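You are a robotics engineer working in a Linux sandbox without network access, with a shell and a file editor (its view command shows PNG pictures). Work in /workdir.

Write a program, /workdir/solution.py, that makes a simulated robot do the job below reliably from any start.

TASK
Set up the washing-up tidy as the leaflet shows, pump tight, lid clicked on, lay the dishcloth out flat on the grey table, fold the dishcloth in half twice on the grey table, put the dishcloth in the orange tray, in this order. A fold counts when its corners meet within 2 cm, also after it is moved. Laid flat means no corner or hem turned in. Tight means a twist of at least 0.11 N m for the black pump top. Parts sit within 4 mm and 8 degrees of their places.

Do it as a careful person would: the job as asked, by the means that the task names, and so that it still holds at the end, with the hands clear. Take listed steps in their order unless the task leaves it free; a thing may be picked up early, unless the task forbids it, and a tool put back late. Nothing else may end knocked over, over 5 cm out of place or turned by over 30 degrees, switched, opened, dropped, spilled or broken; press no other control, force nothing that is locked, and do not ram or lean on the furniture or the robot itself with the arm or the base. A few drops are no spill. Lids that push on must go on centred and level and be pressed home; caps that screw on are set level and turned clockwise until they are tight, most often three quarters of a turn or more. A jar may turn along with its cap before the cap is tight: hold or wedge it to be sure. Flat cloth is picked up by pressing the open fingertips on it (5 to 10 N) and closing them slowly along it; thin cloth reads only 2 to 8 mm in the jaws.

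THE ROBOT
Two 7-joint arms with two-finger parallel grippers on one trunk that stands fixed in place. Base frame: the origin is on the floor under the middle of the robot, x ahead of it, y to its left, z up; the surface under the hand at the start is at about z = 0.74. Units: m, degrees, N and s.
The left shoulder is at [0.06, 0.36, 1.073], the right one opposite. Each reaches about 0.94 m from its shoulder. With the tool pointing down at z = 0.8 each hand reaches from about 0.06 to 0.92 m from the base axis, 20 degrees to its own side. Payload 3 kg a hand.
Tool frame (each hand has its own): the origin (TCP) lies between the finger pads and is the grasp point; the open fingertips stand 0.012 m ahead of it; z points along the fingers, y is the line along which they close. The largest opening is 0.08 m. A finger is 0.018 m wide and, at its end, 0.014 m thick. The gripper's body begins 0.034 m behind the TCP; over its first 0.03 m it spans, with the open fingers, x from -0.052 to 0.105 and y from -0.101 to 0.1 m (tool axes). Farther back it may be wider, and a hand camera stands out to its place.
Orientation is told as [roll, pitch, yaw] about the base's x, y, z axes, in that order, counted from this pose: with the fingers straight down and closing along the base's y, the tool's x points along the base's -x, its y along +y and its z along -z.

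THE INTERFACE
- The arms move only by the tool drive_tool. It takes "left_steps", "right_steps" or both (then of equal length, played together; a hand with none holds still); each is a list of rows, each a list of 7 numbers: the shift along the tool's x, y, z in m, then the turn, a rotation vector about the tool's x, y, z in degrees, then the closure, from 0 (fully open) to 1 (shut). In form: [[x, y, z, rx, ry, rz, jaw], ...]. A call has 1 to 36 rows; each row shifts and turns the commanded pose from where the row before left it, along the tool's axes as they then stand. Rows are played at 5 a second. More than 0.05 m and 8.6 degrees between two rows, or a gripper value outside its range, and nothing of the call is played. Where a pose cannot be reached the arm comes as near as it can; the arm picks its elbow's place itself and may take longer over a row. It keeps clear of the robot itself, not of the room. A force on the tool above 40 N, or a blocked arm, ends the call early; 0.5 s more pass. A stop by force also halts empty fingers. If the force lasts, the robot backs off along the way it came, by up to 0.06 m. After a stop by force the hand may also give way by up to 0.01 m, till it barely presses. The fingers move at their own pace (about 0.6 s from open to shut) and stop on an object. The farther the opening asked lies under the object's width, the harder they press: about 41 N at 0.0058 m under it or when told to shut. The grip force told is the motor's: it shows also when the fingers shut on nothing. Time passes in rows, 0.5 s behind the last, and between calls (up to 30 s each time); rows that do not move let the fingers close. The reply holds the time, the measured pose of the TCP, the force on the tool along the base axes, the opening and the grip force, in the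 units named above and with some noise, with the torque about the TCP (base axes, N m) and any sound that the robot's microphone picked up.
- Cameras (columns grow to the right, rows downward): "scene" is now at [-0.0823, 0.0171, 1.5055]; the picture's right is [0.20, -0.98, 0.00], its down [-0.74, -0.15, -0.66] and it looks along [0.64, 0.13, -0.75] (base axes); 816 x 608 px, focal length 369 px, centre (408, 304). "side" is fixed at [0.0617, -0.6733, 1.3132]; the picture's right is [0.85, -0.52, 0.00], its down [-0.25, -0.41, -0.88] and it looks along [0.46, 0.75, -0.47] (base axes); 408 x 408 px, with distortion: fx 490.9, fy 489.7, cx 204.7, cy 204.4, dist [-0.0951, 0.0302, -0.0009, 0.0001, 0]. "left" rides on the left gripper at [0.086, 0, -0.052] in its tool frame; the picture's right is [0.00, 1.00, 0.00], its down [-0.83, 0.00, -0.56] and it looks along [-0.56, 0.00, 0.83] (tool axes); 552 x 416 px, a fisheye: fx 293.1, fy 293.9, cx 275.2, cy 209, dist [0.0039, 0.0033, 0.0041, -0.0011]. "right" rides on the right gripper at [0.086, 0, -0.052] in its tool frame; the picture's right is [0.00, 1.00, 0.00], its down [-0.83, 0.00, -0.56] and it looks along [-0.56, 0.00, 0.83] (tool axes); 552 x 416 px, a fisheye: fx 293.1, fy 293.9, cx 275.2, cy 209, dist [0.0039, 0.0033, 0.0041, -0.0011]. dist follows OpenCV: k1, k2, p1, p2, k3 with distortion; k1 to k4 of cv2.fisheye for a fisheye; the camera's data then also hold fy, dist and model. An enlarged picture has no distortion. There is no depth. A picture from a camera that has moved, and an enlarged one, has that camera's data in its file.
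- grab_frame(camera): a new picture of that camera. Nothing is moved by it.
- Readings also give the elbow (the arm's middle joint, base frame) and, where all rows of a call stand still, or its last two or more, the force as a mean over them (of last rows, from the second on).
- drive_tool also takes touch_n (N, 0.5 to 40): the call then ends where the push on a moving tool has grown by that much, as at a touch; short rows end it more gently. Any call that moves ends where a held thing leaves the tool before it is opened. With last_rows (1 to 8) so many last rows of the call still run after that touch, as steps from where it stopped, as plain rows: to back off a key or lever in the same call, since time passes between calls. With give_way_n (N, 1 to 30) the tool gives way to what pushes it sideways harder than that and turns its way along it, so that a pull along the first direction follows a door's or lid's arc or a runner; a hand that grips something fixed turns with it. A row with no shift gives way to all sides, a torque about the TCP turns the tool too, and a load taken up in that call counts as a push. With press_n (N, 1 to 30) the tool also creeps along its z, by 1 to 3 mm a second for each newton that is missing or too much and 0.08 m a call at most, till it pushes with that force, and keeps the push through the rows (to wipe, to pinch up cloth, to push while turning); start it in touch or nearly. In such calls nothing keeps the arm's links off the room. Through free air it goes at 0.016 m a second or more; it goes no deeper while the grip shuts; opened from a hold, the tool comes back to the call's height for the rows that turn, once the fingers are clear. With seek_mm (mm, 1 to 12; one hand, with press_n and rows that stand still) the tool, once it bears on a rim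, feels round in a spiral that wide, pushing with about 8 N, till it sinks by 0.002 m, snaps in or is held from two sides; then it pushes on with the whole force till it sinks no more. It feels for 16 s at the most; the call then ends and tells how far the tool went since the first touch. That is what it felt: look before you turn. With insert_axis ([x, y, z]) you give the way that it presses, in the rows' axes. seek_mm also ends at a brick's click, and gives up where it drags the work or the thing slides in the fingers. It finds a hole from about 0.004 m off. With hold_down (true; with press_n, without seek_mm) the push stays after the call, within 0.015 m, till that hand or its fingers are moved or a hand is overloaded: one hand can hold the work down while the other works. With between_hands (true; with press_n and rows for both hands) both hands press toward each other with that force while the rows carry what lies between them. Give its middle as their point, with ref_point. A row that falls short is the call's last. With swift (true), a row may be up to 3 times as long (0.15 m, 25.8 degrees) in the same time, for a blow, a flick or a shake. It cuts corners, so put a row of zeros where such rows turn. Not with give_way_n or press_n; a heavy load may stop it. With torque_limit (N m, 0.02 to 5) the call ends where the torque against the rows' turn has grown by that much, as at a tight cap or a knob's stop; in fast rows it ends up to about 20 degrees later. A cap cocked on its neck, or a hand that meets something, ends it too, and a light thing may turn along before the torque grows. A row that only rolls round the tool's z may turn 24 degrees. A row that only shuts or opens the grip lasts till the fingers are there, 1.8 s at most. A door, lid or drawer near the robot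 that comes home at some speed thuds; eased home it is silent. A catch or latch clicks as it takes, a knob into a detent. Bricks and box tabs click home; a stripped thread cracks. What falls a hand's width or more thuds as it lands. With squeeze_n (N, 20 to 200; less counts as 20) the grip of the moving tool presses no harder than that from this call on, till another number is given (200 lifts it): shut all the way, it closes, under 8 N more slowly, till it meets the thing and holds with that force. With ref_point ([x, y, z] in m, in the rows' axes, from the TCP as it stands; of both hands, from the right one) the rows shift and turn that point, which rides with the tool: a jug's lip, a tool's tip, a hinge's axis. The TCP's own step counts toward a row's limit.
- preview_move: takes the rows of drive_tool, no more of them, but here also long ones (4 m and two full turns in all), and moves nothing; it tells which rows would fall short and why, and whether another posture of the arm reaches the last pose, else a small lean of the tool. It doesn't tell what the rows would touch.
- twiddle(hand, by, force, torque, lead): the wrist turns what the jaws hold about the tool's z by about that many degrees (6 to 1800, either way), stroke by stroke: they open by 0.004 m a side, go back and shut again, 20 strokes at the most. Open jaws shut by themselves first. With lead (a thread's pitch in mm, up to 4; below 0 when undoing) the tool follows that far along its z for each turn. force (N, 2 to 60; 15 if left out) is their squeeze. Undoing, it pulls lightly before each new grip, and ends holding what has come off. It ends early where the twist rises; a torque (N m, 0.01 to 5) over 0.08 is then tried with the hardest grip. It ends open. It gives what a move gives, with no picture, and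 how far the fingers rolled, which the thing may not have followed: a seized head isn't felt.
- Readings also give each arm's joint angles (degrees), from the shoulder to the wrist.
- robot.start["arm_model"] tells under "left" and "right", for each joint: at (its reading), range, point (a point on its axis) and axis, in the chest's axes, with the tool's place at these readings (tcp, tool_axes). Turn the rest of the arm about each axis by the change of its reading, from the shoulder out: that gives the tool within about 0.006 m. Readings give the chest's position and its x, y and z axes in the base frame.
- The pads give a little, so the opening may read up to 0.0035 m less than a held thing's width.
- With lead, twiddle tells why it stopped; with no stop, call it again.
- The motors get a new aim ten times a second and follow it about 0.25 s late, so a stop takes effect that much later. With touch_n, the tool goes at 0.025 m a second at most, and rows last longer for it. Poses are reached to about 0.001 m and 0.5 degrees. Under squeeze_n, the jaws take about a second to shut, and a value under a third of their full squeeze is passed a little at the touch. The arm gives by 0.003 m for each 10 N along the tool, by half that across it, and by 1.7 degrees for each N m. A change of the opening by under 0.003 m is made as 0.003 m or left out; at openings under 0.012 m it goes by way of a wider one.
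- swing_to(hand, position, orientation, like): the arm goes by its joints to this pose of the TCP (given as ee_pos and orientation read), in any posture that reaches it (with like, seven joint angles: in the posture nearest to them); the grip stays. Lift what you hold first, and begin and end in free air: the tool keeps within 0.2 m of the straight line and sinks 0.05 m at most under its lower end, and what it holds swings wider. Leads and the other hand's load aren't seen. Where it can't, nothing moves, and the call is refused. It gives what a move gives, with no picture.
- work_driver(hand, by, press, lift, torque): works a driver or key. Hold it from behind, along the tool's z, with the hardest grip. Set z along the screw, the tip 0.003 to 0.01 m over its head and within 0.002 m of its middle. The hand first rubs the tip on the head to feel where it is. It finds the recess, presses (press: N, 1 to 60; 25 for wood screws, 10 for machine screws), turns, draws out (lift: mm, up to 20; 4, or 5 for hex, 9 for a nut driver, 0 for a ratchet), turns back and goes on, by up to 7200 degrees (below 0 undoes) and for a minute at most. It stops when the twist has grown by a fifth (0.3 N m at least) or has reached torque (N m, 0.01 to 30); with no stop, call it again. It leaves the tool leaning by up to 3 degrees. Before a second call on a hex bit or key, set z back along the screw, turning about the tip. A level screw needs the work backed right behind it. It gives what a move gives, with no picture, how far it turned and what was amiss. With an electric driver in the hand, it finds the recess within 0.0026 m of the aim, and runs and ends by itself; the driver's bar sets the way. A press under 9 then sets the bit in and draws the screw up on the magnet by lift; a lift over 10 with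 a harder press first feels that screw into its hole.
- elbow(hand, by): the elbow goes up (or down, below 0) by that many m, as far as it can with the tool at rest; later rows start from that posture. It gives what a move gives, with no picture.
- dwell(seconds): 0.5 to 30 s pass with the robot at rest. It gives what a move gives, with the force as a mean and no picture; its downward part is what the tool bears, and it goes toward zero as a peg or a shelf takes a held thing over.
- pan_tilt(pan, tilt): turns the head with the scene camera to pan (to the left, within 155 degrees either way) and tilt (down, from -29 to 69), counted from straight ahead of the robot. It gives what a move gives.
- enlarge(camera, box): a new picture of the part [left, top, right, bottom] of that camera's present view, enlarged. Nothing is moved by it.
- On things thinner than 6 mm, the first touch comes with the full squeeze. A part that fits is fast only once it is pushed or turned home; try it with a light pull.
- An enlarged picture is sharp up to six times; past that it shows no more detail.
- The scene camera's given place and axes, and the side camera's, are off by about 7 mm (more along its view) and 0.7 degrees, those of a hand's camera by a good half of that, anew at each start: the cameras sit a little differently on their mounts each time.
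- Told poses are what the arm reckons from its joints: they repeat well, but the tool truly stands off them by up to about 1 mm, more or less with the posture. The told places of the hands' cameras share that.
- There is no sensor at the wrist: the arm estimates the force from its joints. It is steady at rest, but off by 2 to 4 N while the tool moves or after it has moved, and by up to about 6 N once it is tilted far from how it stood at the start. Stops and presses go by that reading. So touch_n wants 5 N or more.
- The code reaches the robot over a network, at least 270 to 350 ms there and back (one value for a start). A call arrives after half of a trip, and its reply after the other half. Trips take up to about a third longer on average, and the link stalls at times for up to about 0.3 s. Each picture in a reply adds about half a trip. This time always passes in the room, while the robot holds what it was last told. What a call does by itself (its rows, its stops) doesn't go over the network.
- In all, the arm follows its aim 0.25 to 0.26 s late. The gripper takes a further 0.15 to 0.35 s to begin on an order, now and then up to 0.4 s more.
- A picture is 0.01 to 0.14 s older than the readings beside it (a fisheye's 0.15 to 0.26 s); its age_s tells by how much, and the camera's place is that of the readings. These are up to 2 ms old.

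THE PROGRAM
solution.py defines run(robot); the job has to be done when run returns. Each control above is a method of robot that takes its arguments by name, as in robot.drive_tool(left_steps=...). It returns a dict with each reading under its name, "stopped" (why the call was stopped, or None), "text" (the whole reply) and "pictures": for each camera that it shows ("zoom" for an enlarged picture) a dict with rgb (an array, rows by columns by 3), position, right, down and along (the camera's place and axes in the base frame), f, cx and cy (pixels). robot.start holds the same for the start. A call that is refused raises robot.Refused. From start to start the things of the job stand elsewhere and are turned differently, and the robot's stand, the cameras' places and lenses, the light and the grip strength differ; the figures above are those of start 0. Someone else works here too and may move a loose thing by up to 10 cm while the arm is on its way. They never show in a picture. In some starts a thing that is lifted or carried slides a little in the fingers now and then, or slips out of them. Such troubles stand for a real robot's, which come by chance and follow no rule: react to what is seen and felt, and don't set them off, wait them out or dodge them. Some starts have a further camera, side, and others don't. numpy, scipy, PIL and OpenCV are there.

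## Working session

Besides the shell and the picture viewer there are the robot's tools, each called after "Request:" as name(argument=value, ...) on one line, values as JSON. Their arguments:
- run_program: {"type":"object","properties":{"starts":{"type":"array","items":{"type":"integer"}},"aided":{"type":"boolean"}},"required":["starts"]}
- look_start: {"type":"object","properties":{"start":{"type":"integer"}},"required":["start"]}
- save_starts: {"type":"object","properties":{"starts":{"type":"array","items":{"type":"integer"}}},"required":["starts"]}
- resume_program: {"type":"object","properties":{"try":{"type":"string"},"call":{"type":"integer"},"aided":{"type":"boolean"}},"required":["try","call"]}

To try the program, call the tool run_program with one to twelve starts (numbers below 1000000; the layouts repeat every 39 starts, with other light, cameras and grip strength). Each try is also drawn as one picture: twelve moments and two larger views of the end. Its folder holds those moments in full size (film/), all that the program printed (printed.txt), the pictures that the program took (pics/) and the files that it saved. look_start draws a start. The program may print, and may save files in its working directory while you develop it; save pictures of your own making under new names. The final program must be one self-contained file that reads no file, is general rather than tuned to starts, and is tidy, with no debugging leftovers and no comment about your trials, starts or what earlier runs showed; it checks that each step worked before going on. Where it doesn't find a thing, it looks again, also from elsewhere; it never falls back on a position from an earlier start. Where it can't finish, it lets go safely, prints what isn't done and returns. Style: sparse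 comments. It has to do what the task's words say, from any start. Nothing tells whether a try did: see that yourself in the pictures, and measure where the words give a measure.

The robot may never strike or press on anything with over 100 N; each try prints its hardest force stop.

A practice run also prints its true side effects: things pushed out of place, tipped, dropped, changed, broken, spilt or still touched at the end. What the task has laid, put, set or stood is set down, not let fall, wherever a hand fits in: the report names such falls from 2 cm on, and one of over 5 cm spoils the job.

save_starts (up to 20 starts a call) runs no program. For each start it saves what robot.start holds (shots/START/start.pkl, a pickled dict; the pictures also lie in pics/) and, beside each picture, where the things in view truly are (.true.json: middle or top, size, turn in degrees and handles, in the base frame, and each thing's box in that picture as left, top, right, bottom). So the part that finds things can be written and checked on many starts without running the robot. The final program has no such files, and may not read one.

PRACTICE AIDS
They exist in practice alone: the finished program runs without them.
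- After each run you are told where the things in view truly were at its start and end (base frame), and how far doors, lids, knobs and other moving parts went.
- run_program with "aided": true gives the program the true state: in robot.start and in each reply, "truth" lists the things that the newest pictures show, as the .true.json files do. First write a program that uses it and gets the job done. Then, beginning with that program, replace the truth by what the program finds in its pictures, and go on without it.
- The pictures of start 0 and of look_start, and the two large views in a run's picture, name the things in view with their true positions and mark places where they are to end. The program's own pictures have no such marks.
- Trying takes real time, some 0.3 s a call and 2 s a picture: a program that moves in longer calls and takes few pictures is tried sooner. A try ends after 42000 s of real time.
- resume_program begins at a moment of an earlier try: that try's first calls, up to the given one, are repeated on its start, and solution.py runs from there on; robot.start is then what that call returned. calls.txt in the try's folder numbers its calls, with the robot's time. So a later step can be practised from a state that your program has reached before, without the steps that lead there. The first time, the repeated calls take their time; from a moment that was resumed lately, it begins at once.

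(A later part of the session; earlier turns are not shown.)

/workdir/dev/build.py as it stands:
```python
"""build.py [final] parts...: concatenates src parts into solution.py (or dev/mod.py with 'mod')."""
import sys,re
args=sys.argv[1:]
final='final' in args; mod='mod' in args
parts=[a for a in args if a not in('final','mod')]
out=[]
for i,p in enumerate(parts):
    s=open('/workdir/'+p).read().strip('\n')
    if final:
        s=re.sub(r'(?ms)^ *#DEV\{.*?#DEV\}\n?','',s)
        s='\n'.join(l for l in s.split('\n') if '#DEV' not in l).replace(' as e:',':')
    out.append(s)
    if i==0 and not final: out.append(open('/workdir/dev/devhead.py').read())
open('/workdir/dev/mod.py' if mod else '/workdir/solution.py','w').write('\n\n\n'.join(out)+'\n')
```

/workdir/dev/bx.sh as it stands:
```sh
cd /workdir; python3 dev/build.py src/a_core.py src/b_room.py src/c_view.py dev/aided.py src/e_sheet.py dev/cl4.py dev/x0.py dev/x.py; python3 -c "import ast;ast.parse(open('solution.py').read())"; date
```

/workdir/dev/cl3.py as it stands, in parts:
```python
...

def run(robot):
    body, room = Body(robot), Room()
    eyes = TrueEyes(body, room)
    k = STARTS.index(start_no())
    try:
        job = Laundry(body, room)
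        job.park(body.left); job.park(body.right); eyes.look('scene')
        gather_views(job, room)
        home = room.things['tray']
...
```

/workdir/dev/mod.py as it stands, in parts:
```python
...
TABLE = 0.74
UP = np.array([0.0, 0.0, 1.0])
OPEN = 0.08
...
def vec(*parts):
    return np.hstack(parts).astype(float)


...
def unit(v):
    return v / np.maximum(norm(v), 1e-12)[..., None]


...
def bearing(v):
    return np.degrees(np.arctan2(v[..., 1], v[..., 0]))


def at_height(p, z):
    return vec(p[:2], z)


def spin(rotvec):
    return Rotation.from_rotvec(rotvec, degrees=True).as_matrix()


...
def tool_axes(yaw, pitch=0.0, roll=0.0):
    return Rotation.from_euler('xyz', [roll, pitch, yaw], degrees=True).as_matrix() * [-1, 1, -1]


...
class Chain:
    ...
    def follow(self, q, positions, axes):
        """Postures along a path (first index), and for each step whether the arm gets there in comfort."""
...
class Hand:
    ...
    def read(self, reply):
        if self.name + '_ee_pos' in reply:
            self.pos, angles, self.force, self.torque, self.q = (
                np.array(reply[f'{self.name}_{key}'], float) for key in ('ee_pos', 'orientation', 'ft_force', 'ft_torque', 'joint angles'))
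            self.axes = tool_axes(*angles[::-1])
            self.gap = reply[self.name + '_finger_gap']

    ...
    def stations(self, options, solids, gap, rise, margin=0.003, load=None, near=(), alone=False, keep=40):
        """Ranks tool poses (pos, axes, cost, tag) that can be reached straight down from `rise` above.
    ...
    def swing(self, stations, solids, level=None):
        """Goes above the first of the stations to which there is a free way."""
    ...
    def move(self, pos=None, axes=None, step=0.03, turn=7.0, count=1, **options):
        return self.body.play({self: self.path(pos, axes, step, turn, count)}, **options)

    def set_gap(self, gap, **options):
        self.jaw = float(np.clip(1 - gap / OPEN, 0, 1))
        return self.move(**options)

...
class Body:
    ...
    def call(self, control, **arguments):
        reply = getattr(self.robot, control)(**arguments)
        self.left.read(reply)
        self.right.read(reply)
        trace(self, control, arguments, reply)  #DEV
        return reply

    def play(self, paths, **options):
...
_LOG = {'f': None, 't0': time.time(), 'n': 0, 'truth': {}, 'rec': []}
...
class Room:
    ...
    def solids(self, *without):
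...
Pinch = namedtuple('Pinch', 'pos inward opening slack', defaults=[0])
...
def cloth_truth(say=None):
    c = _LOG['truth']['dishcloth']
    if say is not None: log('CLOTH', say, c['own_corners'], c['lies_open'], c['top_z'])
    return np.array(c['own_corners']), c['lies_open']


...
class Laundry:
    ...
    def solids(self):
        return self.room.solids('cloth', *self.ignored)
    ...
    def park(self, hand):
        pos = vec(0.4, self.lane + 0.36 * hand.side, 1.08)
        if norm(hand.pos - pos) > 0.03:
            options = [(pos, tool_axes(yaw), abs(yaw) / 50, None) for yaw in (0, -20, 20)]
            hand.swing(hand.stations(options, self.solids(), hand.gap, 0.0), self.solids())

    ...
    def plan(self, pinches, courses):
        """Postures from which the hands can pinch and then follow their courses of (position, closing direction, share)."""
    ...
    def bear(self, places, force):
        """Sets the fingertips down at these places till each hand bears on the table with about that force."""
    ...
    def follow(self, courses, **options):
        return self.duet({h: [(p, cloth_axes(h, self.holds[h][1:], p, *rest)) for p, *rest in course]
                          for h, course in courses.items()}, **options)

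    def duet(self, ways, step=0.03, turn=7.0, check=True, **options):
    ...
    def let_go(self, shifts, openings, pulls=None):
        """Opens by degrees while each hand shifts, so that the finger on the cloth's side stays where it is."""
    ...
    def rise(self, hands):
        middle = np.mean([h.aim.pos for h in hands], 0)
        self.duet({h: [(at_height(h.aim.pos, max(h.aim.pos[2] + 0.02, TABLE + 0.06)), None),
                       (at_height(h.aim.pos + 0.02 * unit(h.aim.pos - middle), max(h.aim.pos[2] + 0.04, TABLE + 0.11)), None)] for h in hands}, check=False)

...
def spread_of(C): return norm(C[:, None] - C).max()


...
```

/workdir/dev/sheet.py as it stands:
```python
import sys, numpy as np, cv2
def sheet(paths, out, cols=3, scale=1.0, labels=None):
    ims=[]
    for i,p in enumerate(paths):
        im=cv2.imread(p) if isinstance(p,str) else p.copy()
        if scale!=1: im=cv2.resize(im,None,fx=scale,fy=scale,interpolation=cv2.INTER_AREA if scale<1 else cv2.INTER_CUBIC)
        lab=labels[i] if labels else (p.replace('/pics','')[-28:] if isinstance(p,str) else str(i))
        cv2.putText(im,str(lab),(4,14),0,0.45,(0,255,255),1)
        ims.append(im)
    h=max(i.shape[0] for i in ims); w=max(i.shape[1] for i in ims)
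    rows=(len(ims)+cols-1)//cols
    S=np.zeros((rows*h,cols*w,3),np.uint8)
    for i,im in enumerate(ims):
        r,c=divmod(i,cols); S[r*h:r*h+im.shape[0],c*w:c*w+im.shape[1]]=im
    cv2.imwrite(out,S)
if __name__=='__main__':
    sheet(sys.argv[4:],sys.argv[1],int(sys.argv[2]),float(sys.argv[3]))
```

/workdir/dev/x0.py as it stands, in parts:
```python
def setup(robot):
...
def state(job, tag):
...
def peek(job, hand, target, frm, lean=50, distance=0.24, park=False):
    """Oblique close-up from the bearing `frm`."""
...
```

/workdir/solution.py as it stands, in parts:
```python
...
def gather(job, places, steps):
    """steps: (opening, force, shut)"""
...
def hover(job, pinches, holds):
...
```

View /workdir/dev/v/a.png

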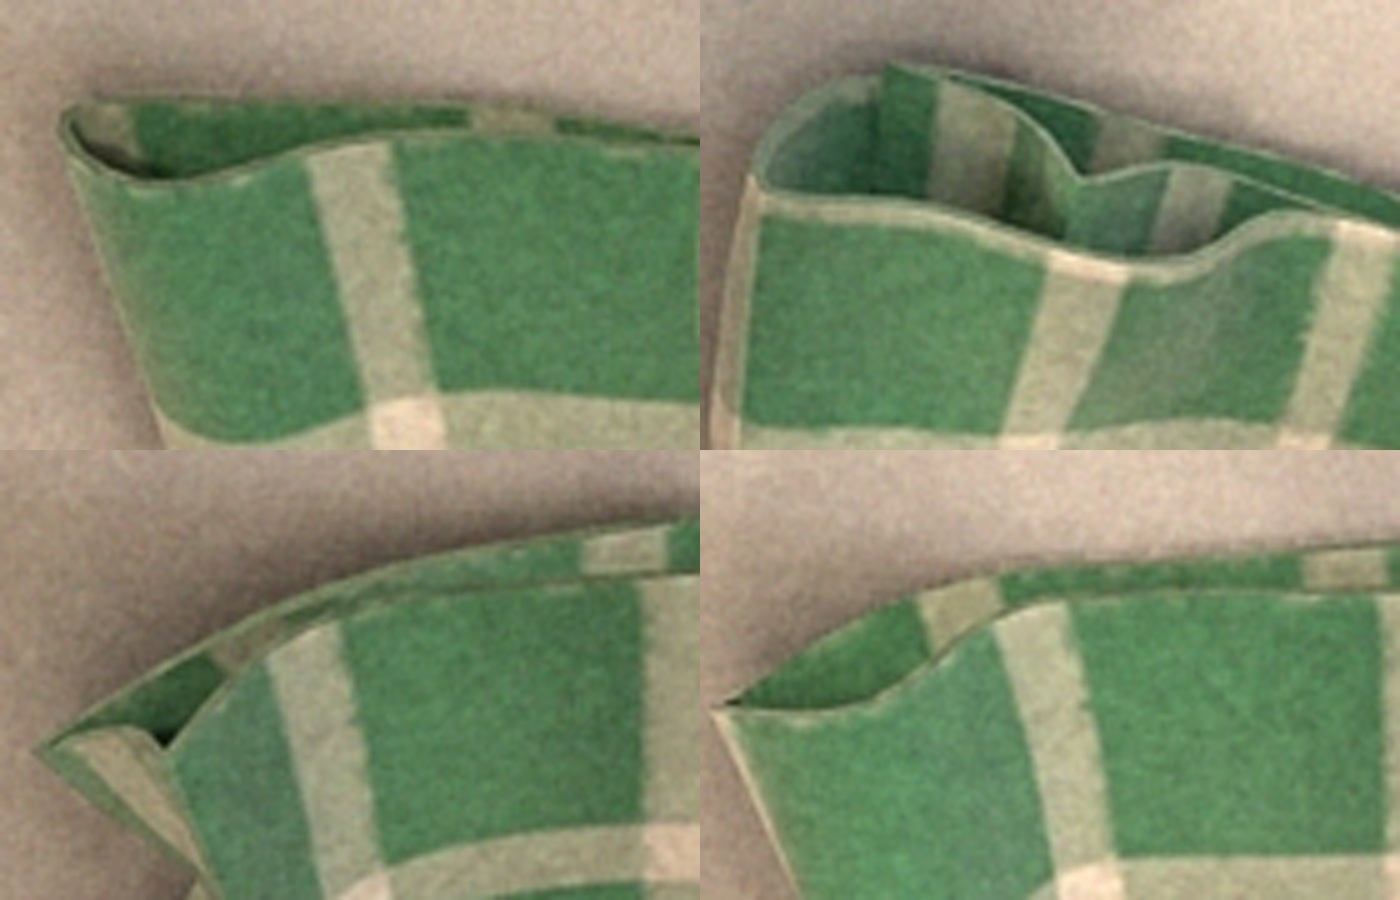

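```bash
cd /workdir; sed -n '60,100p' runs/019_start0/calls.txt | cut -c1-110; grep -n "#2[0-9] " runs/019_start0/log.txt | cut -c1-200
```

```text
60 154.3 s swing_to
61 154.7 s enlarge
62 155.3 s grab_frame
63 155.8 s grab_frame
64 157.9 s drive_tool
65 159.8 s swing_to
66 162.8 s swing_to
67 164.8 s drive_tool
68 166.8 s drive_tool
69 172.7 s drive_tool
70 175.5 s drive_tool
71 177.5 s drive_tool
72 186.8 s drive_tool
73 187.2 s grab_frame
74 192.1 s drive_tool
75 192.6 s grab_frame
76 197.5 s drive_tool
77 204.3 s drive_tool
78 206.0 s drive_tool
79 206.3 s grab_frame
80 209.4 s swing_to
81 210.9 s drive_tool
82 213.0 s drive_tool
83 214.9 s drive_tool
84 216.5 s drive_tool
85 218.4 s drive_tool
86 218.8 s grab_frame
87 220.6 s swing_to
88 222.4 s swing_to
89 222.8 s enlarge
90 224.7 s drive_tool
91 226.8 s swing_to
92 228.2 s drive_tool
93 230.2 s drive_tool
94 231.4 s drive_tool
95 236.6 s drive_tool
96 239.2 s drive_tool
97 241.0 s drive_tool
98 242.2 s drive_tool
99 251.7 s drive_tool
100 252.2 s grab_frame
24:  #20 t210.9 drive[1]  R[0.5967,-0.1547,0.8496] o[-0.1,0.2,90.1] F[0.7,-1.1,-0.8] T[0.05,-0.1,0.2] g0.0000  
25:  #21 t213.0 drive[6]  R[0.5004,-0.1326,0.7694] o[-0.1,0.2,90.2] F[0.0,-2.6,-0.3] T[0.28,-0.14,0.16] g0.0000  
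26:  #22 t214.9 drive[5]  R[0.5007,-0.1328,0.7551] o[-0.1,0.2,90.1] F[1.2,-2.3,2.7] T[0.1,0.04,0.26] g0.0000  
28:  #23 t216.5 drive[4]  R[0.489,-0.1331,0.755] o[-0.1,0.2,90.1] F[1.7,-1.3,3.1] T[0.09,0.04,0.2] g0.0000  
29:  #24 t218.4 drive[5]  R[0.4882,-0.1337,0.8138] o[0.0,0.2,90.1] F[-0.1,-1.7,-2.2] T[0.23,-0.15,0.25] g0.0000  
30:  #25 t-1.0 grab_ {'camera': 'scene'}   
31:  #26 t220.6 swing  R[0.5192,-0.1147,0.8777] o[2.6,-8.9,88.8] F[0.9,-1.0,-0.2] T[0.13,-0.13,0.24] g0.0000  
32:  #27 t222.4 swing  R[0.551,-0.1563,0.8815] o[-0.1,-23.2,90.1] F[-0.1,0.6,1.2] T[-0.14,-0.12,0.3] g0.0000  
33:  #28 t-1.0 enlar {'camera': 'right', 'box': [110, 0, 440, 295]}   {'1.20 times; it has an f, cx and cy of its own': ''}
34:  #29 t224.7 drive[1]  R[0.5508,-0.156,0.8816] o[-0.1,-23.1,90.2] F[-0.2,0.6,1.2] T[-0.15,-0.13,0.3] g0.0777  
```

```bash
cd /workdir; python3 - <<'EOF'
s=open('dev/x.py').read()
head=s[:s.index('def run(robot)')]
open('dev/x1.py','w').write(head)
EOF
sed -i 's#dev/x0.py dev/x.py#dev/x0.py dev/x1.py dev/x.py#' dev/bx.sh
cat > dev/x.py <<'EOF'
def run(robot):
    k = int(os.getcwd().split('/')[-1][:3]) - 20
    body, room, job = setup(robot)
    left, right = job.hands
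    depths, steps = [((0.01, 0.125), [(0.058, 9, 0)]), ((0.01, 0.125), [(0.078, 9, 0)]), ((0.01, 0.125), [(0.044, 9, 0)])][k % 3]
    print('variant', depths, steps)
    C = state(job, 'fold1')
    job.thick = 0.002
    a, b = (C[0] + C[3]) / 2, (C[1] + C[2]) / 2
    u = unit(at_height(b - a, 0)); v = np.cross(UP, u); v *= np.sign(v[0])
    points = np.array([at_height((a + b) / 2 + d * v, TABLE) for d in depths])
    mid = points.mean(0)
    way = [mid + vec(0, y, h) for y, h in [(0, 0.045), (0, 0.09), (0, 0.14), (0.05, 0.18), (0.11, 0.17), (0.11, 0.15), (0.02, 0.105), (-0.06, 0.045), (-0.09, 0.026)]]
    plans = []
    for order in (points, points[::-1]):
        pinches = {h: Pinch(p, bearing(u), steps[0][0]) for h, p in zip(job.hands, order)}
        courses = {h: [(w + p.pos - mid, p.inward, min(n / 4, 1)) for n, w in enumerate(way)] for h, p in pinches.items()}
        plans.append((*job.plan(pinches, courses), pinches, courses))
    print('costs', [round(p[0], 1) for p in plans])
    cost, holds, pinches, courses = min(plans, key=lambda p: p[0])
    print({h.name: (p.pos.round(3).tolist(), holds[h][1:]) for h, p in pinches.items()})
    hover(job, pinches, holds)
    gather(job, {h: p.pos for h, p in pinches.items()}, steps)
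    state(job, 'pinched')
    job.follow({h: c[:5] for h, c in courses.items()}, step=0.03)
    state(job, 'hang')
    job.follow({h: c[5:] for h, c in courses.items()}, step=0.025)
    state(job, 'laid')
    job.let_go({h: vec(0, -0.016, 0) for h in pinches}, {h: 0.036 for h in pinches}); job.rise(job.hands)
    C = state(job, 'free')
    job.park(left)
    peek(job, right, at_height(C.mean(0), TABLE) + vec(0.03, -0.06, 0), -150, 55, 0.22)
    print('ended', time.strftime('%H:%M:%S'))
EOF
bash dev/bx.sh
```

```text
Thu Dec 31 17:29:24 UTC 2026
```

Request:
resume_program(try="019_start0", call=79, aided=true)

```text
start 0: the program ran to its end; ended at 263 s after 23 calls; force stops 0; side effects: none; picture: runs/020_start0/film.png
truly, at the start (base frame, m): tidy base middle [0.737, 0.398, 0.751], turned 91.0 degrees; brown soap bottle middle [0.527, 0.503, 0.789], turned 24.0 degrees; brush dish middle [0.478, 0.295, 0.754], turned 95.0 degrees; steel tin middle [0.61, 0.525, 0.777], turned -11.0 degrees; round pot brush middle [0.485, 0.383, 0.772], turned 107.0 degrees; black pump top middle [0.606, 0.327, 0.754], turned -64.0 degrees; wooden tin lid middle [0.639, 0.242, 0.748], turned -25.0 degrees; dishcloth middle [0.654, 0.066, 0.756], its own corners [[0.624, 0.073, 0.741], [0.607, 0.003, 0.748], [0.685, -0.021, 0.741], [0.691, 0.191, 0.741]], 28% lying open; grey table top [0.748, 0.14, 0.74], turned -90.0 degrees; tray top [0.556, -0.181, 0.744], turned -96.0 degrees; pump block middle [0.589, 0.422, 0.768], turned -72.0 degrees; orange tray middle [0.556, -0.181, 0.751], turned -96.0 degrees
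truly, at the end (base frame, m): tidy base middle [0.737, 0.398, 0.751], turned 91.0 degrees; brown soap bottle middle [0.527, 0.503, 0.789], turned 24.0 degrees; brush dish middle [0.478, 0.295, 0.754], turned 95.0 degrees; steel tin middle [0.61, 0.525, 0.777], turned -11.0 degrees; round pot brush middle [0.485, 0.383, 0.772], turned 107.0 degrees; black pump top middle [0.606, 0.327, 0.754], turned -64.0 degrees; wooden tin lid middle [0.639, 0.242, 0.748], turned -25.0 degrees; dishcloth middle [0.548, -0.063, 0.745], its own corners [[0.472, 0.003, 0.747], [0.472, -0.011, 0.741], [0.474, 0.013, 0.741], [0.48, 0.018, 0.747]], 27% lying open; grey table top [0.748, 0.14, 0.74], turned -90.0 degrees; tray top [0.945, -0.189, 0.744], turned -90.0 degrees; pump block middle [0.589, 0.422, 0.768], turned -72.0 degrees
variant (0.01, 0.125) [(0.058, 9, 0)]
fold1        open 0.50 top 15 ( 473  117   7) ( 470 -158   6) ( 465 -153   1) ( 474  122   4) | 03 6 12 9 01 275 32 275 max 280
costs [np.float64(7.6), np.float64(8.8)]
{'left': ([0.48, -0.018, 0.74], (np.float64(90.0), np.float64(0.0), np.float64(15.0), 15)), 'right': ([0.595, -0.021, 0.74], (np.float64(-90.0), np.float64(0.0), np.float64(-15.0), -15))}
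   held [0.0083, 0.0055]
pinched      open 0.41 top 25 ( 472   91   8) ( 474 -136   4) ( 469 -132   1) ( 475  100   5) | 03 10 12 7 01 227 32 232 max 236
hang         open 0.10 top 177 ( 476  108  45) ( 476   85  41) ( 471   93  31) ( 479  109  31) | 03 14 12 14 01 23 32 18 max 26
laid         open 0.23 top 32 ( 475    4   9) ( 473  -12   1) ( 473   13   1) ( 479   17   7) | 03 14 12 25 01 18 32 9 max 30
free         open 0.27 top 26 ( 472    3   7) ( 472  -11   1) ( 474   13   1) ( 480   18   7) | 03 17 12 24 01 15 32 10 max 31
ended 17:38:17
```

```bash
cd /workdir; tail -8 runs/020_start0/calls.txt; cat > dev/x.py <<'EOF'
def run(robot):
    body, room, job = setup(robot)
    left, right = job.hands
    C = state(job, 'fold2')
    x = C[:, 0].mean() + 0.006
    left.set_gap(0)
    start = vec(x, C[:, 1].max() + 0.022, TABLE)
    job.park(right)
    options = [(at_height(start, TABLE + 0.021), tool_axes(t), 0, None) for t in (-90, 90)]
    left.swing(left.stations(options, job.solids(), 0, 0.07), job.solids())
    left.move(at_height(start, TABLE + 0.03))
    job.bear({left: start}, 2)
    for face in (0.004, -0.004):
        z = left.aim.pos[2]
        left.move(vec(x, face + 0.009, z), step=0.004)
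        state(job, 'pushed')
        left.move(vec(x, face + 0.03, z), step=0.006)
        state(job, 'backed')
    body.call('dwell', seconds=2)
    state(job, 'later')
    left.move(left.aim.pos + 0.08 * UP)
    peek(job, left, at_height(C.mean(0), TABLE) + vec(0.02, -0.04, 0), 150, 55, 0.2)
    print('ended', time.strftime('%H:%M:%S'))
EOF
bash dev/bx.sh; grep -n "^  #1[6-9]\|^  #2" runs/020_start0/log.txt | cut -c1-120
```

```text
95 250.1 s drive_tool
96 251.7 s drive_tool
97 252.1 s grab_frame
98 254.1 s swing_to
99 256.2 s swing_to
100 258.0 s swing_to
101 262.6 s swing_to
102 263.0 s enlarge
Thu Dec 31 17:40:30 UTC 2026
3:  #2 t-1.0 grab_ {'camera': 'scene'}   
20:  #16 t250.1 drive[6]  L[0.4804,-0.1241,0.765] o[0.2,-14.9,-1.2] F[-0.6,0.6,-0.9] T[-0.18,-0.24,-0.1] g0.0361 R[0.595
21:  #17 t251.7 drive[4]  L[0.4598,-0.1234,0.8491] o[0.1,-14.9,-1.2] F[0.3,1.3,-3.6] T[-0.07,-0.08,-0.08] g0.0361 R[0.61
22:  #18 t-1.0 grab_ {'camera': 'scene'}   
23:  #19 t254.1 swing  L[0.441,-0.0354,0.9424] o[6.6,-14.0,-0.4] F[-2.1,0.7,-1.3] T[-0.01,-0.32,-0.14] g0.0361  
24:  #20 t256.2 swing  L[0.4155,0.196,1.0553] o[7.1,-4.1,1.7] F[-0.7,1.3,-1.4] T[-0.09,-0.17,-0.06] g0.0361  
25:  #21 t258.0 swing  L[0.3998,0.3404,1.0799] o[-0.2,-0.2,0.0] F[-1.5,1.1,-2.0] T[-0.17,-0.19,-0.11] g0.0361  
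26:  #22 t262.6 swing  R[0.4356,-0.0945,0.8698] o[0.0,-33.1,29.8] F[1.9,-1.9,0.2] T[0.21,-0.01,0.33] g0.0363  
27:  #23 t-1.0 enlar {'camera': 'right', 'box': [110, 0, 440, 295]}   {'1.20 times; it has an f, cx and cy of its own': 
```

Request:
resume_program(try="020_start0", call=97, aided=true)

```text
start 0: the program ran to its end; ended at 288 s after 22 calls; force stops 1, the hardest at 40 N; side effects: none; picture: runs/021_start0/film.png
truly, at the start (base frame, m): tidy base middle [0.737, 0.398, 0.751], turned 91.0 degrees; brown soap bottle middle [0.527, 0.503, 0.789], turned 24.0 degrees; brush dish middle [0.478, 0.295, 0.754], turned 95.0 degrees; steel tin middle [0.61, 0.525, 0.777], turned -11.0 degrees; round pot brush middle [0.485, 0.383, 0.772], turned 107.0 degrees; black pump top middle [0.606, 0.327, 0.754], turned -64.0 degrees; wooden tin lid middle [0.639, 0.242, 0.748], turned -25.0 degrees; dishcloth middle [0.654, 0.066, 0.756], its own corners [[0.624, 0.073, 0.741], [0.607, 0.003, 0.748], [0.685, -0.021, 0.741], [0.691, 0.191, 0.741]], 28% lying open; grey table top [0.748, 0.14, 0.74], turned -90.0 degrees; tray top [0.556, -0.181, 0.744], turned -96.0 degrees; pump block middle [0.589, 0.422, 0.768], turned -72.0 degrees; orange tray middle [0.556, -0.181, 0.751], turned -96.0 degrees
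truly, at the end (base frame, m): tidy base middle [0.737, 0.398, 0.751], turned 91.0 degrees; brown soap bottle middle [0.527, 0.503, 0.789], turned 24.0 degrees; brush dish middle [0.478, 0.295, 0.754], turned 95.0 degrees; steel tin middle [0.61, 0.525, 0.777], turned -11.0 degrees; round pot brush middle [0.485, 0.383, 0.772], turned 107.0 degrees; black pump top middle [0.606, 0.327, 0.754], turned -64.0 degrees; wooden tin lid middle [0.639, 0.242, 0.748], turned -25.0 degrees; dishcloth middle [0.549, -0.069, 0.745], its own corners [[0.468, -0.009, 0.752], [0.47, -0.021, 0.741], [0.472, -0.001, 0.741], [0.477, 0.004, 0.749]], 26% lying open; grey table top [0.748, 0.14, 0.74], turned -90.0 degrees; tray top [0.945, -0.189, 0.744], turned -90.0 degrees; pump block middle [0.589, 0.422, 0.768], turned -72.0 degrees
fold2        open 0.27 top 26 ( 472    3   7) ( 472  -11   1) ( 474   13   1) ( 480   18   7) | 03 17 12 24 01 15 32 10 max 31
pushed       open 0.26 top 26 ( 471   -3  14) ( 471  -16   1) ( 474    2   1) ( 481    2   8) | 03 13 12 18 01 18 32 10 max 22
backed       open 0.26 top 26 ( 470   -2  12) ( 472  -15   1) ( 474    6   1) ( 479   11   9) | 03 16 12 21 01 17 32 11 max 28
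pushed       open 0.26 top 26 ( 469  -10  16) ( 470  -22   1) ( 473   -3   1) ( 480   -3   9) | 03 15 12 19 01 19 32 11 max 23
backed       open 0.26 top 26 ( 468   -9  12) ( 470  -21   1) ( 472   -1   1) ( 477    4   9) | 03 16 12 20 01 16 32 11 max 27
later        open 0.26 top 26 ( 468   -9  12) ( 470  -21   1) ( 472   -1   1) ( 477    4   9) | 03 16 12 20 01 16 32 11 max 27
ended 17:46:57
```

```bash
cd /workdir; python3 dev/sheet.py dev/v/a.png 2 1.2 $(ls runs/020_start0/pics/*zoom.png | tail -1) $(ls runs/021_start0/pics/*zoom.png | tail -1)
```

```text
(no output)
```

View /workdir/dev/v/a.png

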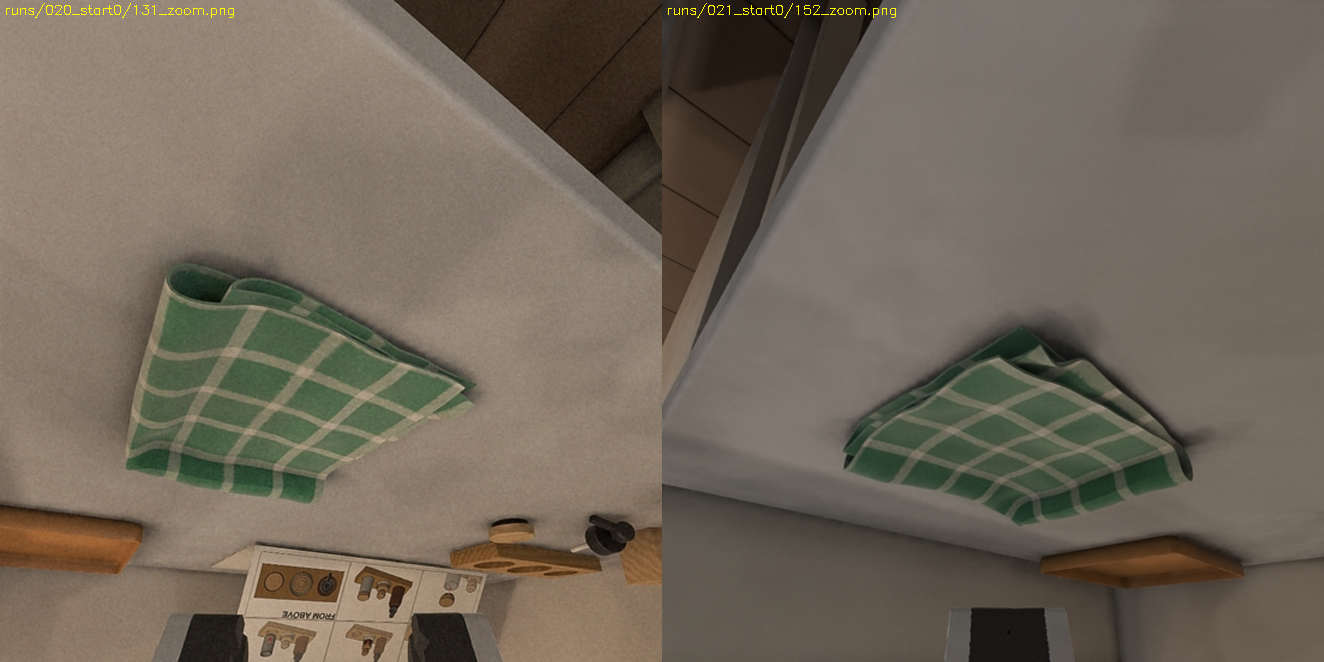

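```bash
cd /workdir; grep STOP runs/021_start0/log.txt | cut -c1-260; cat > dev/x.py <<'EOF'
def snap(job, hand, tag):
    p = job.body.call('enlarge', camera=hand.name, box=[165, 205, 385, 415])['pictures']['zoom']
    im = cv2.resize(np.clip(np.asarray(p['rgb'])[..., ::-1] * 1.5, 0, 255).astype(np.uint8), (330, 330))
    cv2.putText(im, tag + ' %.1f' % (1000 * hand.gap), (4, 320), 0, 0.6, (0, 255, 255), 2)
    job.n += 1; cv2.imwrite('top%02d.png' % job.n, im)


def jaws(job, hand, gaps):
    job.body.play({hand: [(hand.aim.pos, hand.aim.axes, 1 - g / OPEN) for g in gaps]})


def run(robot):
    body, room, job = setup(robot)
    left, right = job.hands
    C = state(job, 'fold1')
    job.thick = 0.002
    job.park(right)
    a, b = (C[0] + C[3]) / 2, (C[1] + C[2]) / 2
    pos = at_height((a + b) / 2 + vec(0.02, 0, 0), TABLE)
    left.set_gap(0.078)
    left.swing(left.stations([(at_height(pos, TABLE + 0.021), tool_axes(0), 0, None)], job.solids(), 0.078, 0.05), job.solids())
    left.move(at_height(pos, TABLE + 0.026))
    job.bear({left: pos}, 8)
    snap(job, left, 'open')
    jaws(job, left, [0.07, 0.062, 0.054, 0.054]); snap(job, left, 'a')
    jaws(job, left, [0.046, 0.038, 0.03, 0.03]); snap(job, left, 'b')
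    jaws(job, left, [0.024, 0.02, 0.02]); snap(job, left, 'c')
    state(job, 'gathered')
    left.move(at_height(pos, TABLE + 0.02), count=3); snap(job, left, 'raised')
    state(job, 'raised')
    jaws(job, left, [0.014, 0, 0]); snap(job, left, 'shut')
    state(job, 'shut')
    left.move(at_height(pos, TABLE + 0.06), step=0.015); snap(job, left, 'lifted')
    state(job, 'lifted')
    left.move(at_height(pos, TABLE + 0.03), step=0.015)
    jaws(job, left, [0.014, 0.03, 0.05, 0.078, 0.078]); snap(job, left, 'reopened')
    state(job, 'reopened')
    left.move(at_height(pos, TABLE + 0.0195), count=2)
    jaws(job, left, [0.066, 0.054, 0.042, 0.03, 0.02, 0.02]); snap(job, left, 'again')
    jaws(job, left, [0.014, 0, 0]); snap(job, left, 'shut')
    state(job, 'shut')
    left.move(at_height(pos, TABLE + 0.1), step=0.015); snap(job, left, 'lifted')
    left.move(at_height(pos, TABLE + 0.2), step=0.02); snap(job, left, 'hang')
    state(job, 'hang')
    print('ended', time.strftime('%H:%M:%S'))
EOF
bash dev/bx.sh
```

```text
  #14 t277.1 drive[8]  L[0.48,0.0068,0.7523] o[-0.1,0.0,-90.0] F[-0.6,0.9,-1.3] T[-0.15,0.0,-0.01] g0.0000 STOP:row 8 (left hand): the force on the tool passed its limit at 40 N (the readings are from after the stop) {'stops so far': '1, the hardest at 40 N'}
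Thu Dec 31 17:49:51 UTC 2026
```

Request:
resume_program(try="019_start0", call=79, aided=true)

```text
start 0: the program ran to its end; ended at 271 s after 42 calls; force stops 0; side effects: st cloth is still touched; picture: runs/022_start0/film.png
truly, at the start (base frame, m): tidy base middle [0.737, 0.398, 0.751], turned 91.0 degrees; brown soap bottle middle [0.527, 0.503, 0.789], turned 24.0 degrees; brush dish middle [0.478, 0.295, 0.754], turned 95.0 degrees; steel tin middle [0.61, 0.525, 0.777], turned -11.0 degrees; round pot brush middle [0.485, 0.383, 0.772], turned 107.0 degrees; black pump top middle [0.606, 0.327, 0.754], turned -64.0 degrees; wooden tin lid middle [0.639, 0.242, 0.748], turned -25.0 degrees; dishcloth middle [0.654, 0.066, 0.756], its own corners [[0.624, 0.073, 0.741], [0.607, 0.003, 0.748], [0.685, -0.021, 0.741], [0.691, 0.191, 0.741]], 28% lying open; grey table top [0.748, 0.14, 0.74], turned -90.0 degrees; tray top [0.556, -0.181, 0.744], turned -96.0 degrees; pump block middle [0.589, 0.422, 0.768], turned -72.0 degrees; orange tray middle [0.556, -0.181, 0.751], turned -96.0 degrees
truly, at the end (base frame, m): tidy base middle [0.737, 0.398, 0.751], turned 91.0 degrees; brown soap bottle middle [0.527, 0.503, 0.789], turned 24.0 degrees; brush dish middle [0.478, 0.295, 0.754], turned 95.0 degrees; steel tin middle [0.61, 0.525, 0.777], turned -11.0 degrees; round pot brush middle [0.485, 0.383, 0.772], turned 107.0 degrees; black pump top middle [0.606, 0.327, 0.754], turned -64.0 degrees; wooden tin lid middle [0.639, 0.242, 0.748], turned -25.0 degrees; dishcloth middle [0.518, -0.021, 0.875], its own corners [[0.435, -0.023, 0.851], [0.441, -0.045, 0.848], [0.437, -0.035, 0.843], [0.447, -0.022, 0.835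]], 10% lying open; grey table top [0.748, 0.14, 0.74], turned -90.0 degrees; tray top [0.945, -0.189, 0.744], turned -90.0 degrees
fold1        open 0.50 top 15 ( 473  117   7) ( 470 -158   6) ( 465 -153   1) ( 474  122   4) | 03 6 12 9 01 275 32 275 max 280
gathered     open 0.44 top 30 ( 456   80   8) ( 450 -124   3) ( 447 -117   1) ( 456   86   5) | 03 7 12 8 01 204 32 203 max 210
raised       open 0.45 top 36 ( 456   84   7) ( 450 -128   5) ( 447 -121   1) ( 456   90   4) | 03 7 12 9 01 212 32 211 max 218
shut         open 0.43 top 37 ( 444   69   4) ( 447 -118   5) ( 445 -116   1) ( 446   74   1) | 03 6 12 5 01 187 32 190 max 192
lifted       open 0.38 top 76 ( 436   51   7) ( 441  -95   4) ( 438  -92   1) ( 436   52   2) | 03 5 12 5 01 146 32 144 max 147
reopened     open 0.41 top 47 ( 439   62   7) ( 444 -107   6) ( 441 -104   1) ( 439   63   3) | 03 4 12 7 01 169 32 167 max 170
shut         open 0.40 top 52 ( 434   49   7) ( 437  -95   7) ( 435  -95   1) ( 438   61   4) | 03 13 12 6 01 144 32 156 max 156
hang         open 0.11 top 231 ( 435  -23 111) ( 441  -46 108) ( 437  -35 103) ( 447  -22  95) | 03 20 12 13 01 24 32 18 max 28
ended 17:57:33
```

```bash
cd /workdir; python3 dev/sheet.py dev/v/a.png 4 1.0 runs/022_start0/top*.png
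```

```text
(no output)
```

View /workdir/dev/v/a.png

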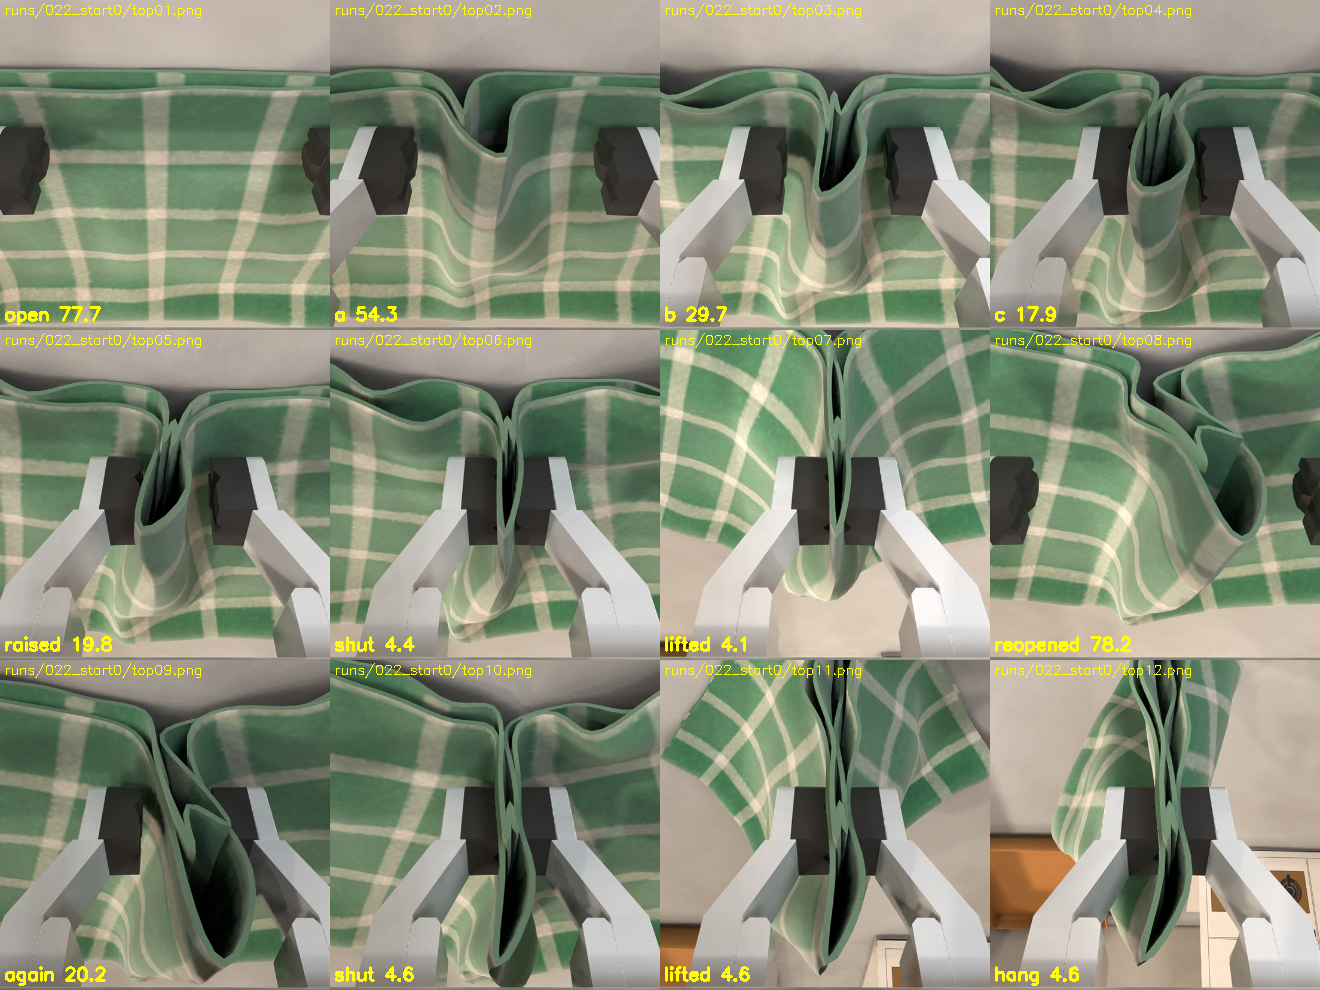

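```bash
cd /workdir; python3 - <<'EOF'
s=open('dev/x.py').read()
open('dev/x1.py','a').write(s[:s.index('def run(robot)')])
EOF
cat > dev/x.py <<'EOF'
def rel(job, tag):
    job.body.call('grab_frame', camera='scene')
    C, op = cloth_truth()
    P = C[[1, 2, 3, 0]]; o = min((h.pos for h in job.hands), key=lambda p: p[0])
    print('%-9s top %3.0f  x' % (tag, 1000 * (_LOG['truth']['dishcloth']['top_z'] - TABLE)), np.round(1000 * (P[:, 0] - o[0])), 'y', np.round(1000 * (P[:, 1] - o[1])), 'z', np.round(1000 * (P[:, 2] - TABLE)), 'max %.0f' % (1000 * spread_of(C)), 'gaps', [h.gap for h in job.hands])
    return C


def run(robot):
    body, room, job = setup(robot)
    left, right = job.hands
    depths, opening = (0.02, 0.125), 0.078
    C = state(job, 'fold1')
    job.thick = 0.002
    a, b = (C[0] + C[3]) / 2, (C[1] + C[2]) / 2
    u = unit(at_height(b - a, 0)); v = np.cross(UP, u); v *= np.sign(v[0])
    points = np.array([at_height((a + b) / 2 + d * v, TABLE) for d in depths])
    mid = points.mean(0)
    pinches = {h: Pinch(p, bearing(u), opening) for h, p in zip(job.hands, points)}
    courses = {h: [(p.pos + vec(0, y, z), p.inward, 1) for y, z in ((0, 0.1), (0.12, 0.16), (-0.09, 0.03))] for h, p in pinches.items()}
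    cost, holds = job.plan(pinches, courses)
    print({h.name: (p.pos.round(3).tolist(), np.array(holds[h][1:])) for h, p in pinches.items()})
    hover(job, pinches, holds)
    job.bear({h: p.pos for h, p in pinches.items()}, 8)
    at = lambda y, z, roll: {h: [(p.pos + vec(0, y, z), spin(vec(roll, 0, 0)) @ holds[h].station.axes)] for h, p in pinches.items()}
    def go(*stops, step=0.02):
        ways = [at(*s) for s in stops]
        job.duet({h: [w[h][0] for w in ways] for h in pinches}, step=step)
    def both(gaps):
        body.play({h: [(h.aim.pos, h.aim.axes, 1 - g / OPEN) for g in gaps] for h in pinches})
    both([0.07, 0.062, 0.054, 0.046, 0.038, 0.03, 0.024, 0.02, 0.02])
    go((0, 0.022, 0), step=0.003); both([0.014, 0, 0])
    snap(job, left, 'shut'); rel(job, 'shut')
    go((0, 0.14, 0), (0.14, 0.17, 0), step=0.03)
    rel(job, 'hang')
    go((0.14, 0.135, 10), (0.06, 0.09, 35), (0.01, 0.06, 40)); rel(job, 'at60'); snap(job, left, '60')
    go((-0.04, 0.038, 30)); rel(job, 'at38'); snap(job, left, '38')
    go((-0.09, 0.022, 18)); rel(job, 'at22'); snap(job, left, '22')
    both([0.014, 0.022, 0.03, 0.03]); rel(job, 'opened'); snap(job, left, 'opened')
    go((-0.11, 0.08, 18)); rel(job, 'free'); snap(job, left, 'free')
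    go((-0.09, 0.022, 18)); both([0.022, 0.014, 0, 0]); rel(job, 'regrip'); snap(job, left, 'regrip')
    go((-0.09, 0.14, 0), (0.14, 0.16, 0), step=0.03); rel(job, 'hang')
    go((0.14, 0.135, 10), (0.06, 0.09, 25), (0.01, 0.06, 25), (-0.04, 0.036, 20), (-0.09, 0.02, 0)); rel(job, 'at20'); snap(job, left, '20')
    both([0.014, 0.022, 0.03, 0.03]); go((-0.09, 0.08, 0)); rel(job, 'free'); snap(job, left, 'free')
    print('ended', time.strftime('%H:%M:%S'))
EOF
bash dev/bx.sh
```

```text
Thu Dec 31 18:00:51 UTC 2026
```

Request:
resume_program(try="019_start0", call=79, aided=true)

```text
start 0: the program ran to its end; ended at 305 s after 44 calls; force stops 0; side effects: none; picture: runs/023_start0/film.png
truly, at the start (base frame, m): tidy base middle [0.737, 0.398, 0.751], turned 91.0 degrees; brown soap bottle middle [0.527, 0.503, 0.789], turned 24.0 degrees; brush dish middle [0.478, 0.295, 0.754], turned 95.0 degrees; steel tin middle [0.61, 0.525, 0.777], turned -11.0 degrees; round pot brush middle [0.485, 0.383, 0.772], turned 107.0 degrees; black pump top middle [0.606, 0.327, 0.754], turned -64.0 degrees; wooden tin lid middle [0.639, 0.242, 0.748], turned -25.0 degrees; dishcloth middle [0.654, 0.066, 0.756], its own corners [[0.624, 0.073, 0.741], [0.607, 0.003, 0.748], [0.685, -0.021, 0.741], [0.691, 0.191, 0.741]], 28% lying open; grey table top [0.748, 0.14, 0.74], turned -90.0 degrees; tray top [0.556, -0.181, 0.744], turned -96.0 degrees; pump block middle [0.589, 0.422, 0.768], turned -72.0 degrees; orange tray middle [0.556, -0.181, 0.751], turned -96.0 degrees
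truly, at the end (base frame, m): tidy base middle [0.737, 0.398, 0.751], turned 91.0 degrees; brown soap bottle middle [0.527, 0.503, 0.789], turned 24.0 degrees; brush dish middle [0.478, 0.295, 0.754], turned 95.0 degrees; steel tin middle [0.61, 0.525, 0.777], turned -11.0 degrees; round pot brush middle [0.485, 0.383, 0.772], turned 107.0 degrees; black pump top middle [0.606, 0.327, 0.754], turned -64.0 degrees; wooden tin lid middle [0.639, 0.242, 0.748], turned -25.0 degrees; dishcloth middle [0.527, -0.047, 0.749], its own corners [[0.434, -0.029, 0.75], [0.436, -0.031, 0.741], [0.428, -0.014, 0.741], [0.44, -0.01, 0.762]], 23% lying open; grey table top [0.748, 0.14, 0.74], turned -90.0 degrees; tray top [0.945, -0.189, 0.744], turned -90.0 degrees; orange tray middle [0.945, -0.189, 0.751], turned -90.0 degrees
fold1        open 0.50 top 15 ( 473  117   7) ( 470 -158   6) ( 465 -153   1) ( 474  122   4) | 03 6 12 9 01 275 32 275 max 280
{'left': ([0.49, -0.018, 0.74], array([90.,  0., 15., 15.])), 'right': ([0.595, -0.021, 0.74], array([-90.,   0., -15., -15.]))}
shut      top  36  x [-21. -25. -12. -20.] y [-112. -108.  108.   96.] z [4. 1. 4. 6.] max 220 gaps [0.0055, 0.0032]
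hang      top 152  x [-9. -5.  1. -9.] y [-25. -11.   1.   5.] z [ 5.  1.  1. 10.] max 30 gaps [0.0051, 0.0032]
at60      top  71  x [-21. -23. -11. -18.] y [ 91.  94. 107.  97.] z [ 1.  3.  7. 10.] max 20 gaps [0.0051, 0.0032]
at38      top  50  x [-24. -25. -12. -19.] y [ 99. 102. 112. 101.] z [ 1.  3.  9. 11.] max 19 gaps [0.0051, 0.0032]
at22      top  38  x [-19. -20.  -7. -19.] y [109. 112. 120. 104.] z [1. 3. 9. 7.] max 20 gaps [0.0057, 0.0035]
opened    top  37  x [-19. -21.  -8. -19.] y [108. 112. 120. 105.] z [1. 3. 9. 8.] max 19 gaps [0.0297, 0.0304]
free      top  29  x [-19. -21.  -7. -19.] y [128. 132. 140. 125.] z [1. 3. 8. 7.] max 19 gaps [0.0297, 0.0304]
regrip    top  28  x [-20. -22.  -8. -22.] y [114. 116. 119. 101.] z [ 1.  3. 11.  8.] max 23 gaps [0.0044, 0.006]
hang      top 121  x [-47. -50. -43. -40.] y [62. 62. 42. 27.] z [ 1.  3. 13. 26.] max 44 gaps [0.003, 0.0]
at20      top  36  x [-52. -60. -44. -48.] y [ 83. 100.  95.  81.] z [ 1.  1. 27. 17.] max 31 gaps [0.003, 0.0]
free      top  28  x [-55. -63. -51. -57.] y [77. 94. 98. 79.] z [ 1.  1. 22. 10.] max 30 gaps [0.0299, 0.0299]
ended 18:13:01
```

```bash
cd /workdir; python3 dev/sheet.py dev/v/a.png 5 0.9 runs/023_start0/top*.png; grep "WARN\|STOP" runs/023_start0/log.txt | cut -c1-200
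```

```text
   WARN hands 0.007
   WARN hands 0.010
   WARN hands 0.003
   WARN hands 0.009
   WARN hands 0.002
  #36 t290.3 drive[12]  L[0.4897,-0.1088,0.8648] o[2.3,-14.9,-2.2] F[-2.0,0.6,-2.4] T[-0.03,-0.36,-0.04] g0.0030 R[0.5959,-0.1104,0.8742] o[-0.9,-15.1,178.8] F[-0.6,-1.2,-0.6] T[0.1,-0.07,0.08] g0.000
   WARN hands 0.010
   WARN hands 0.008
```

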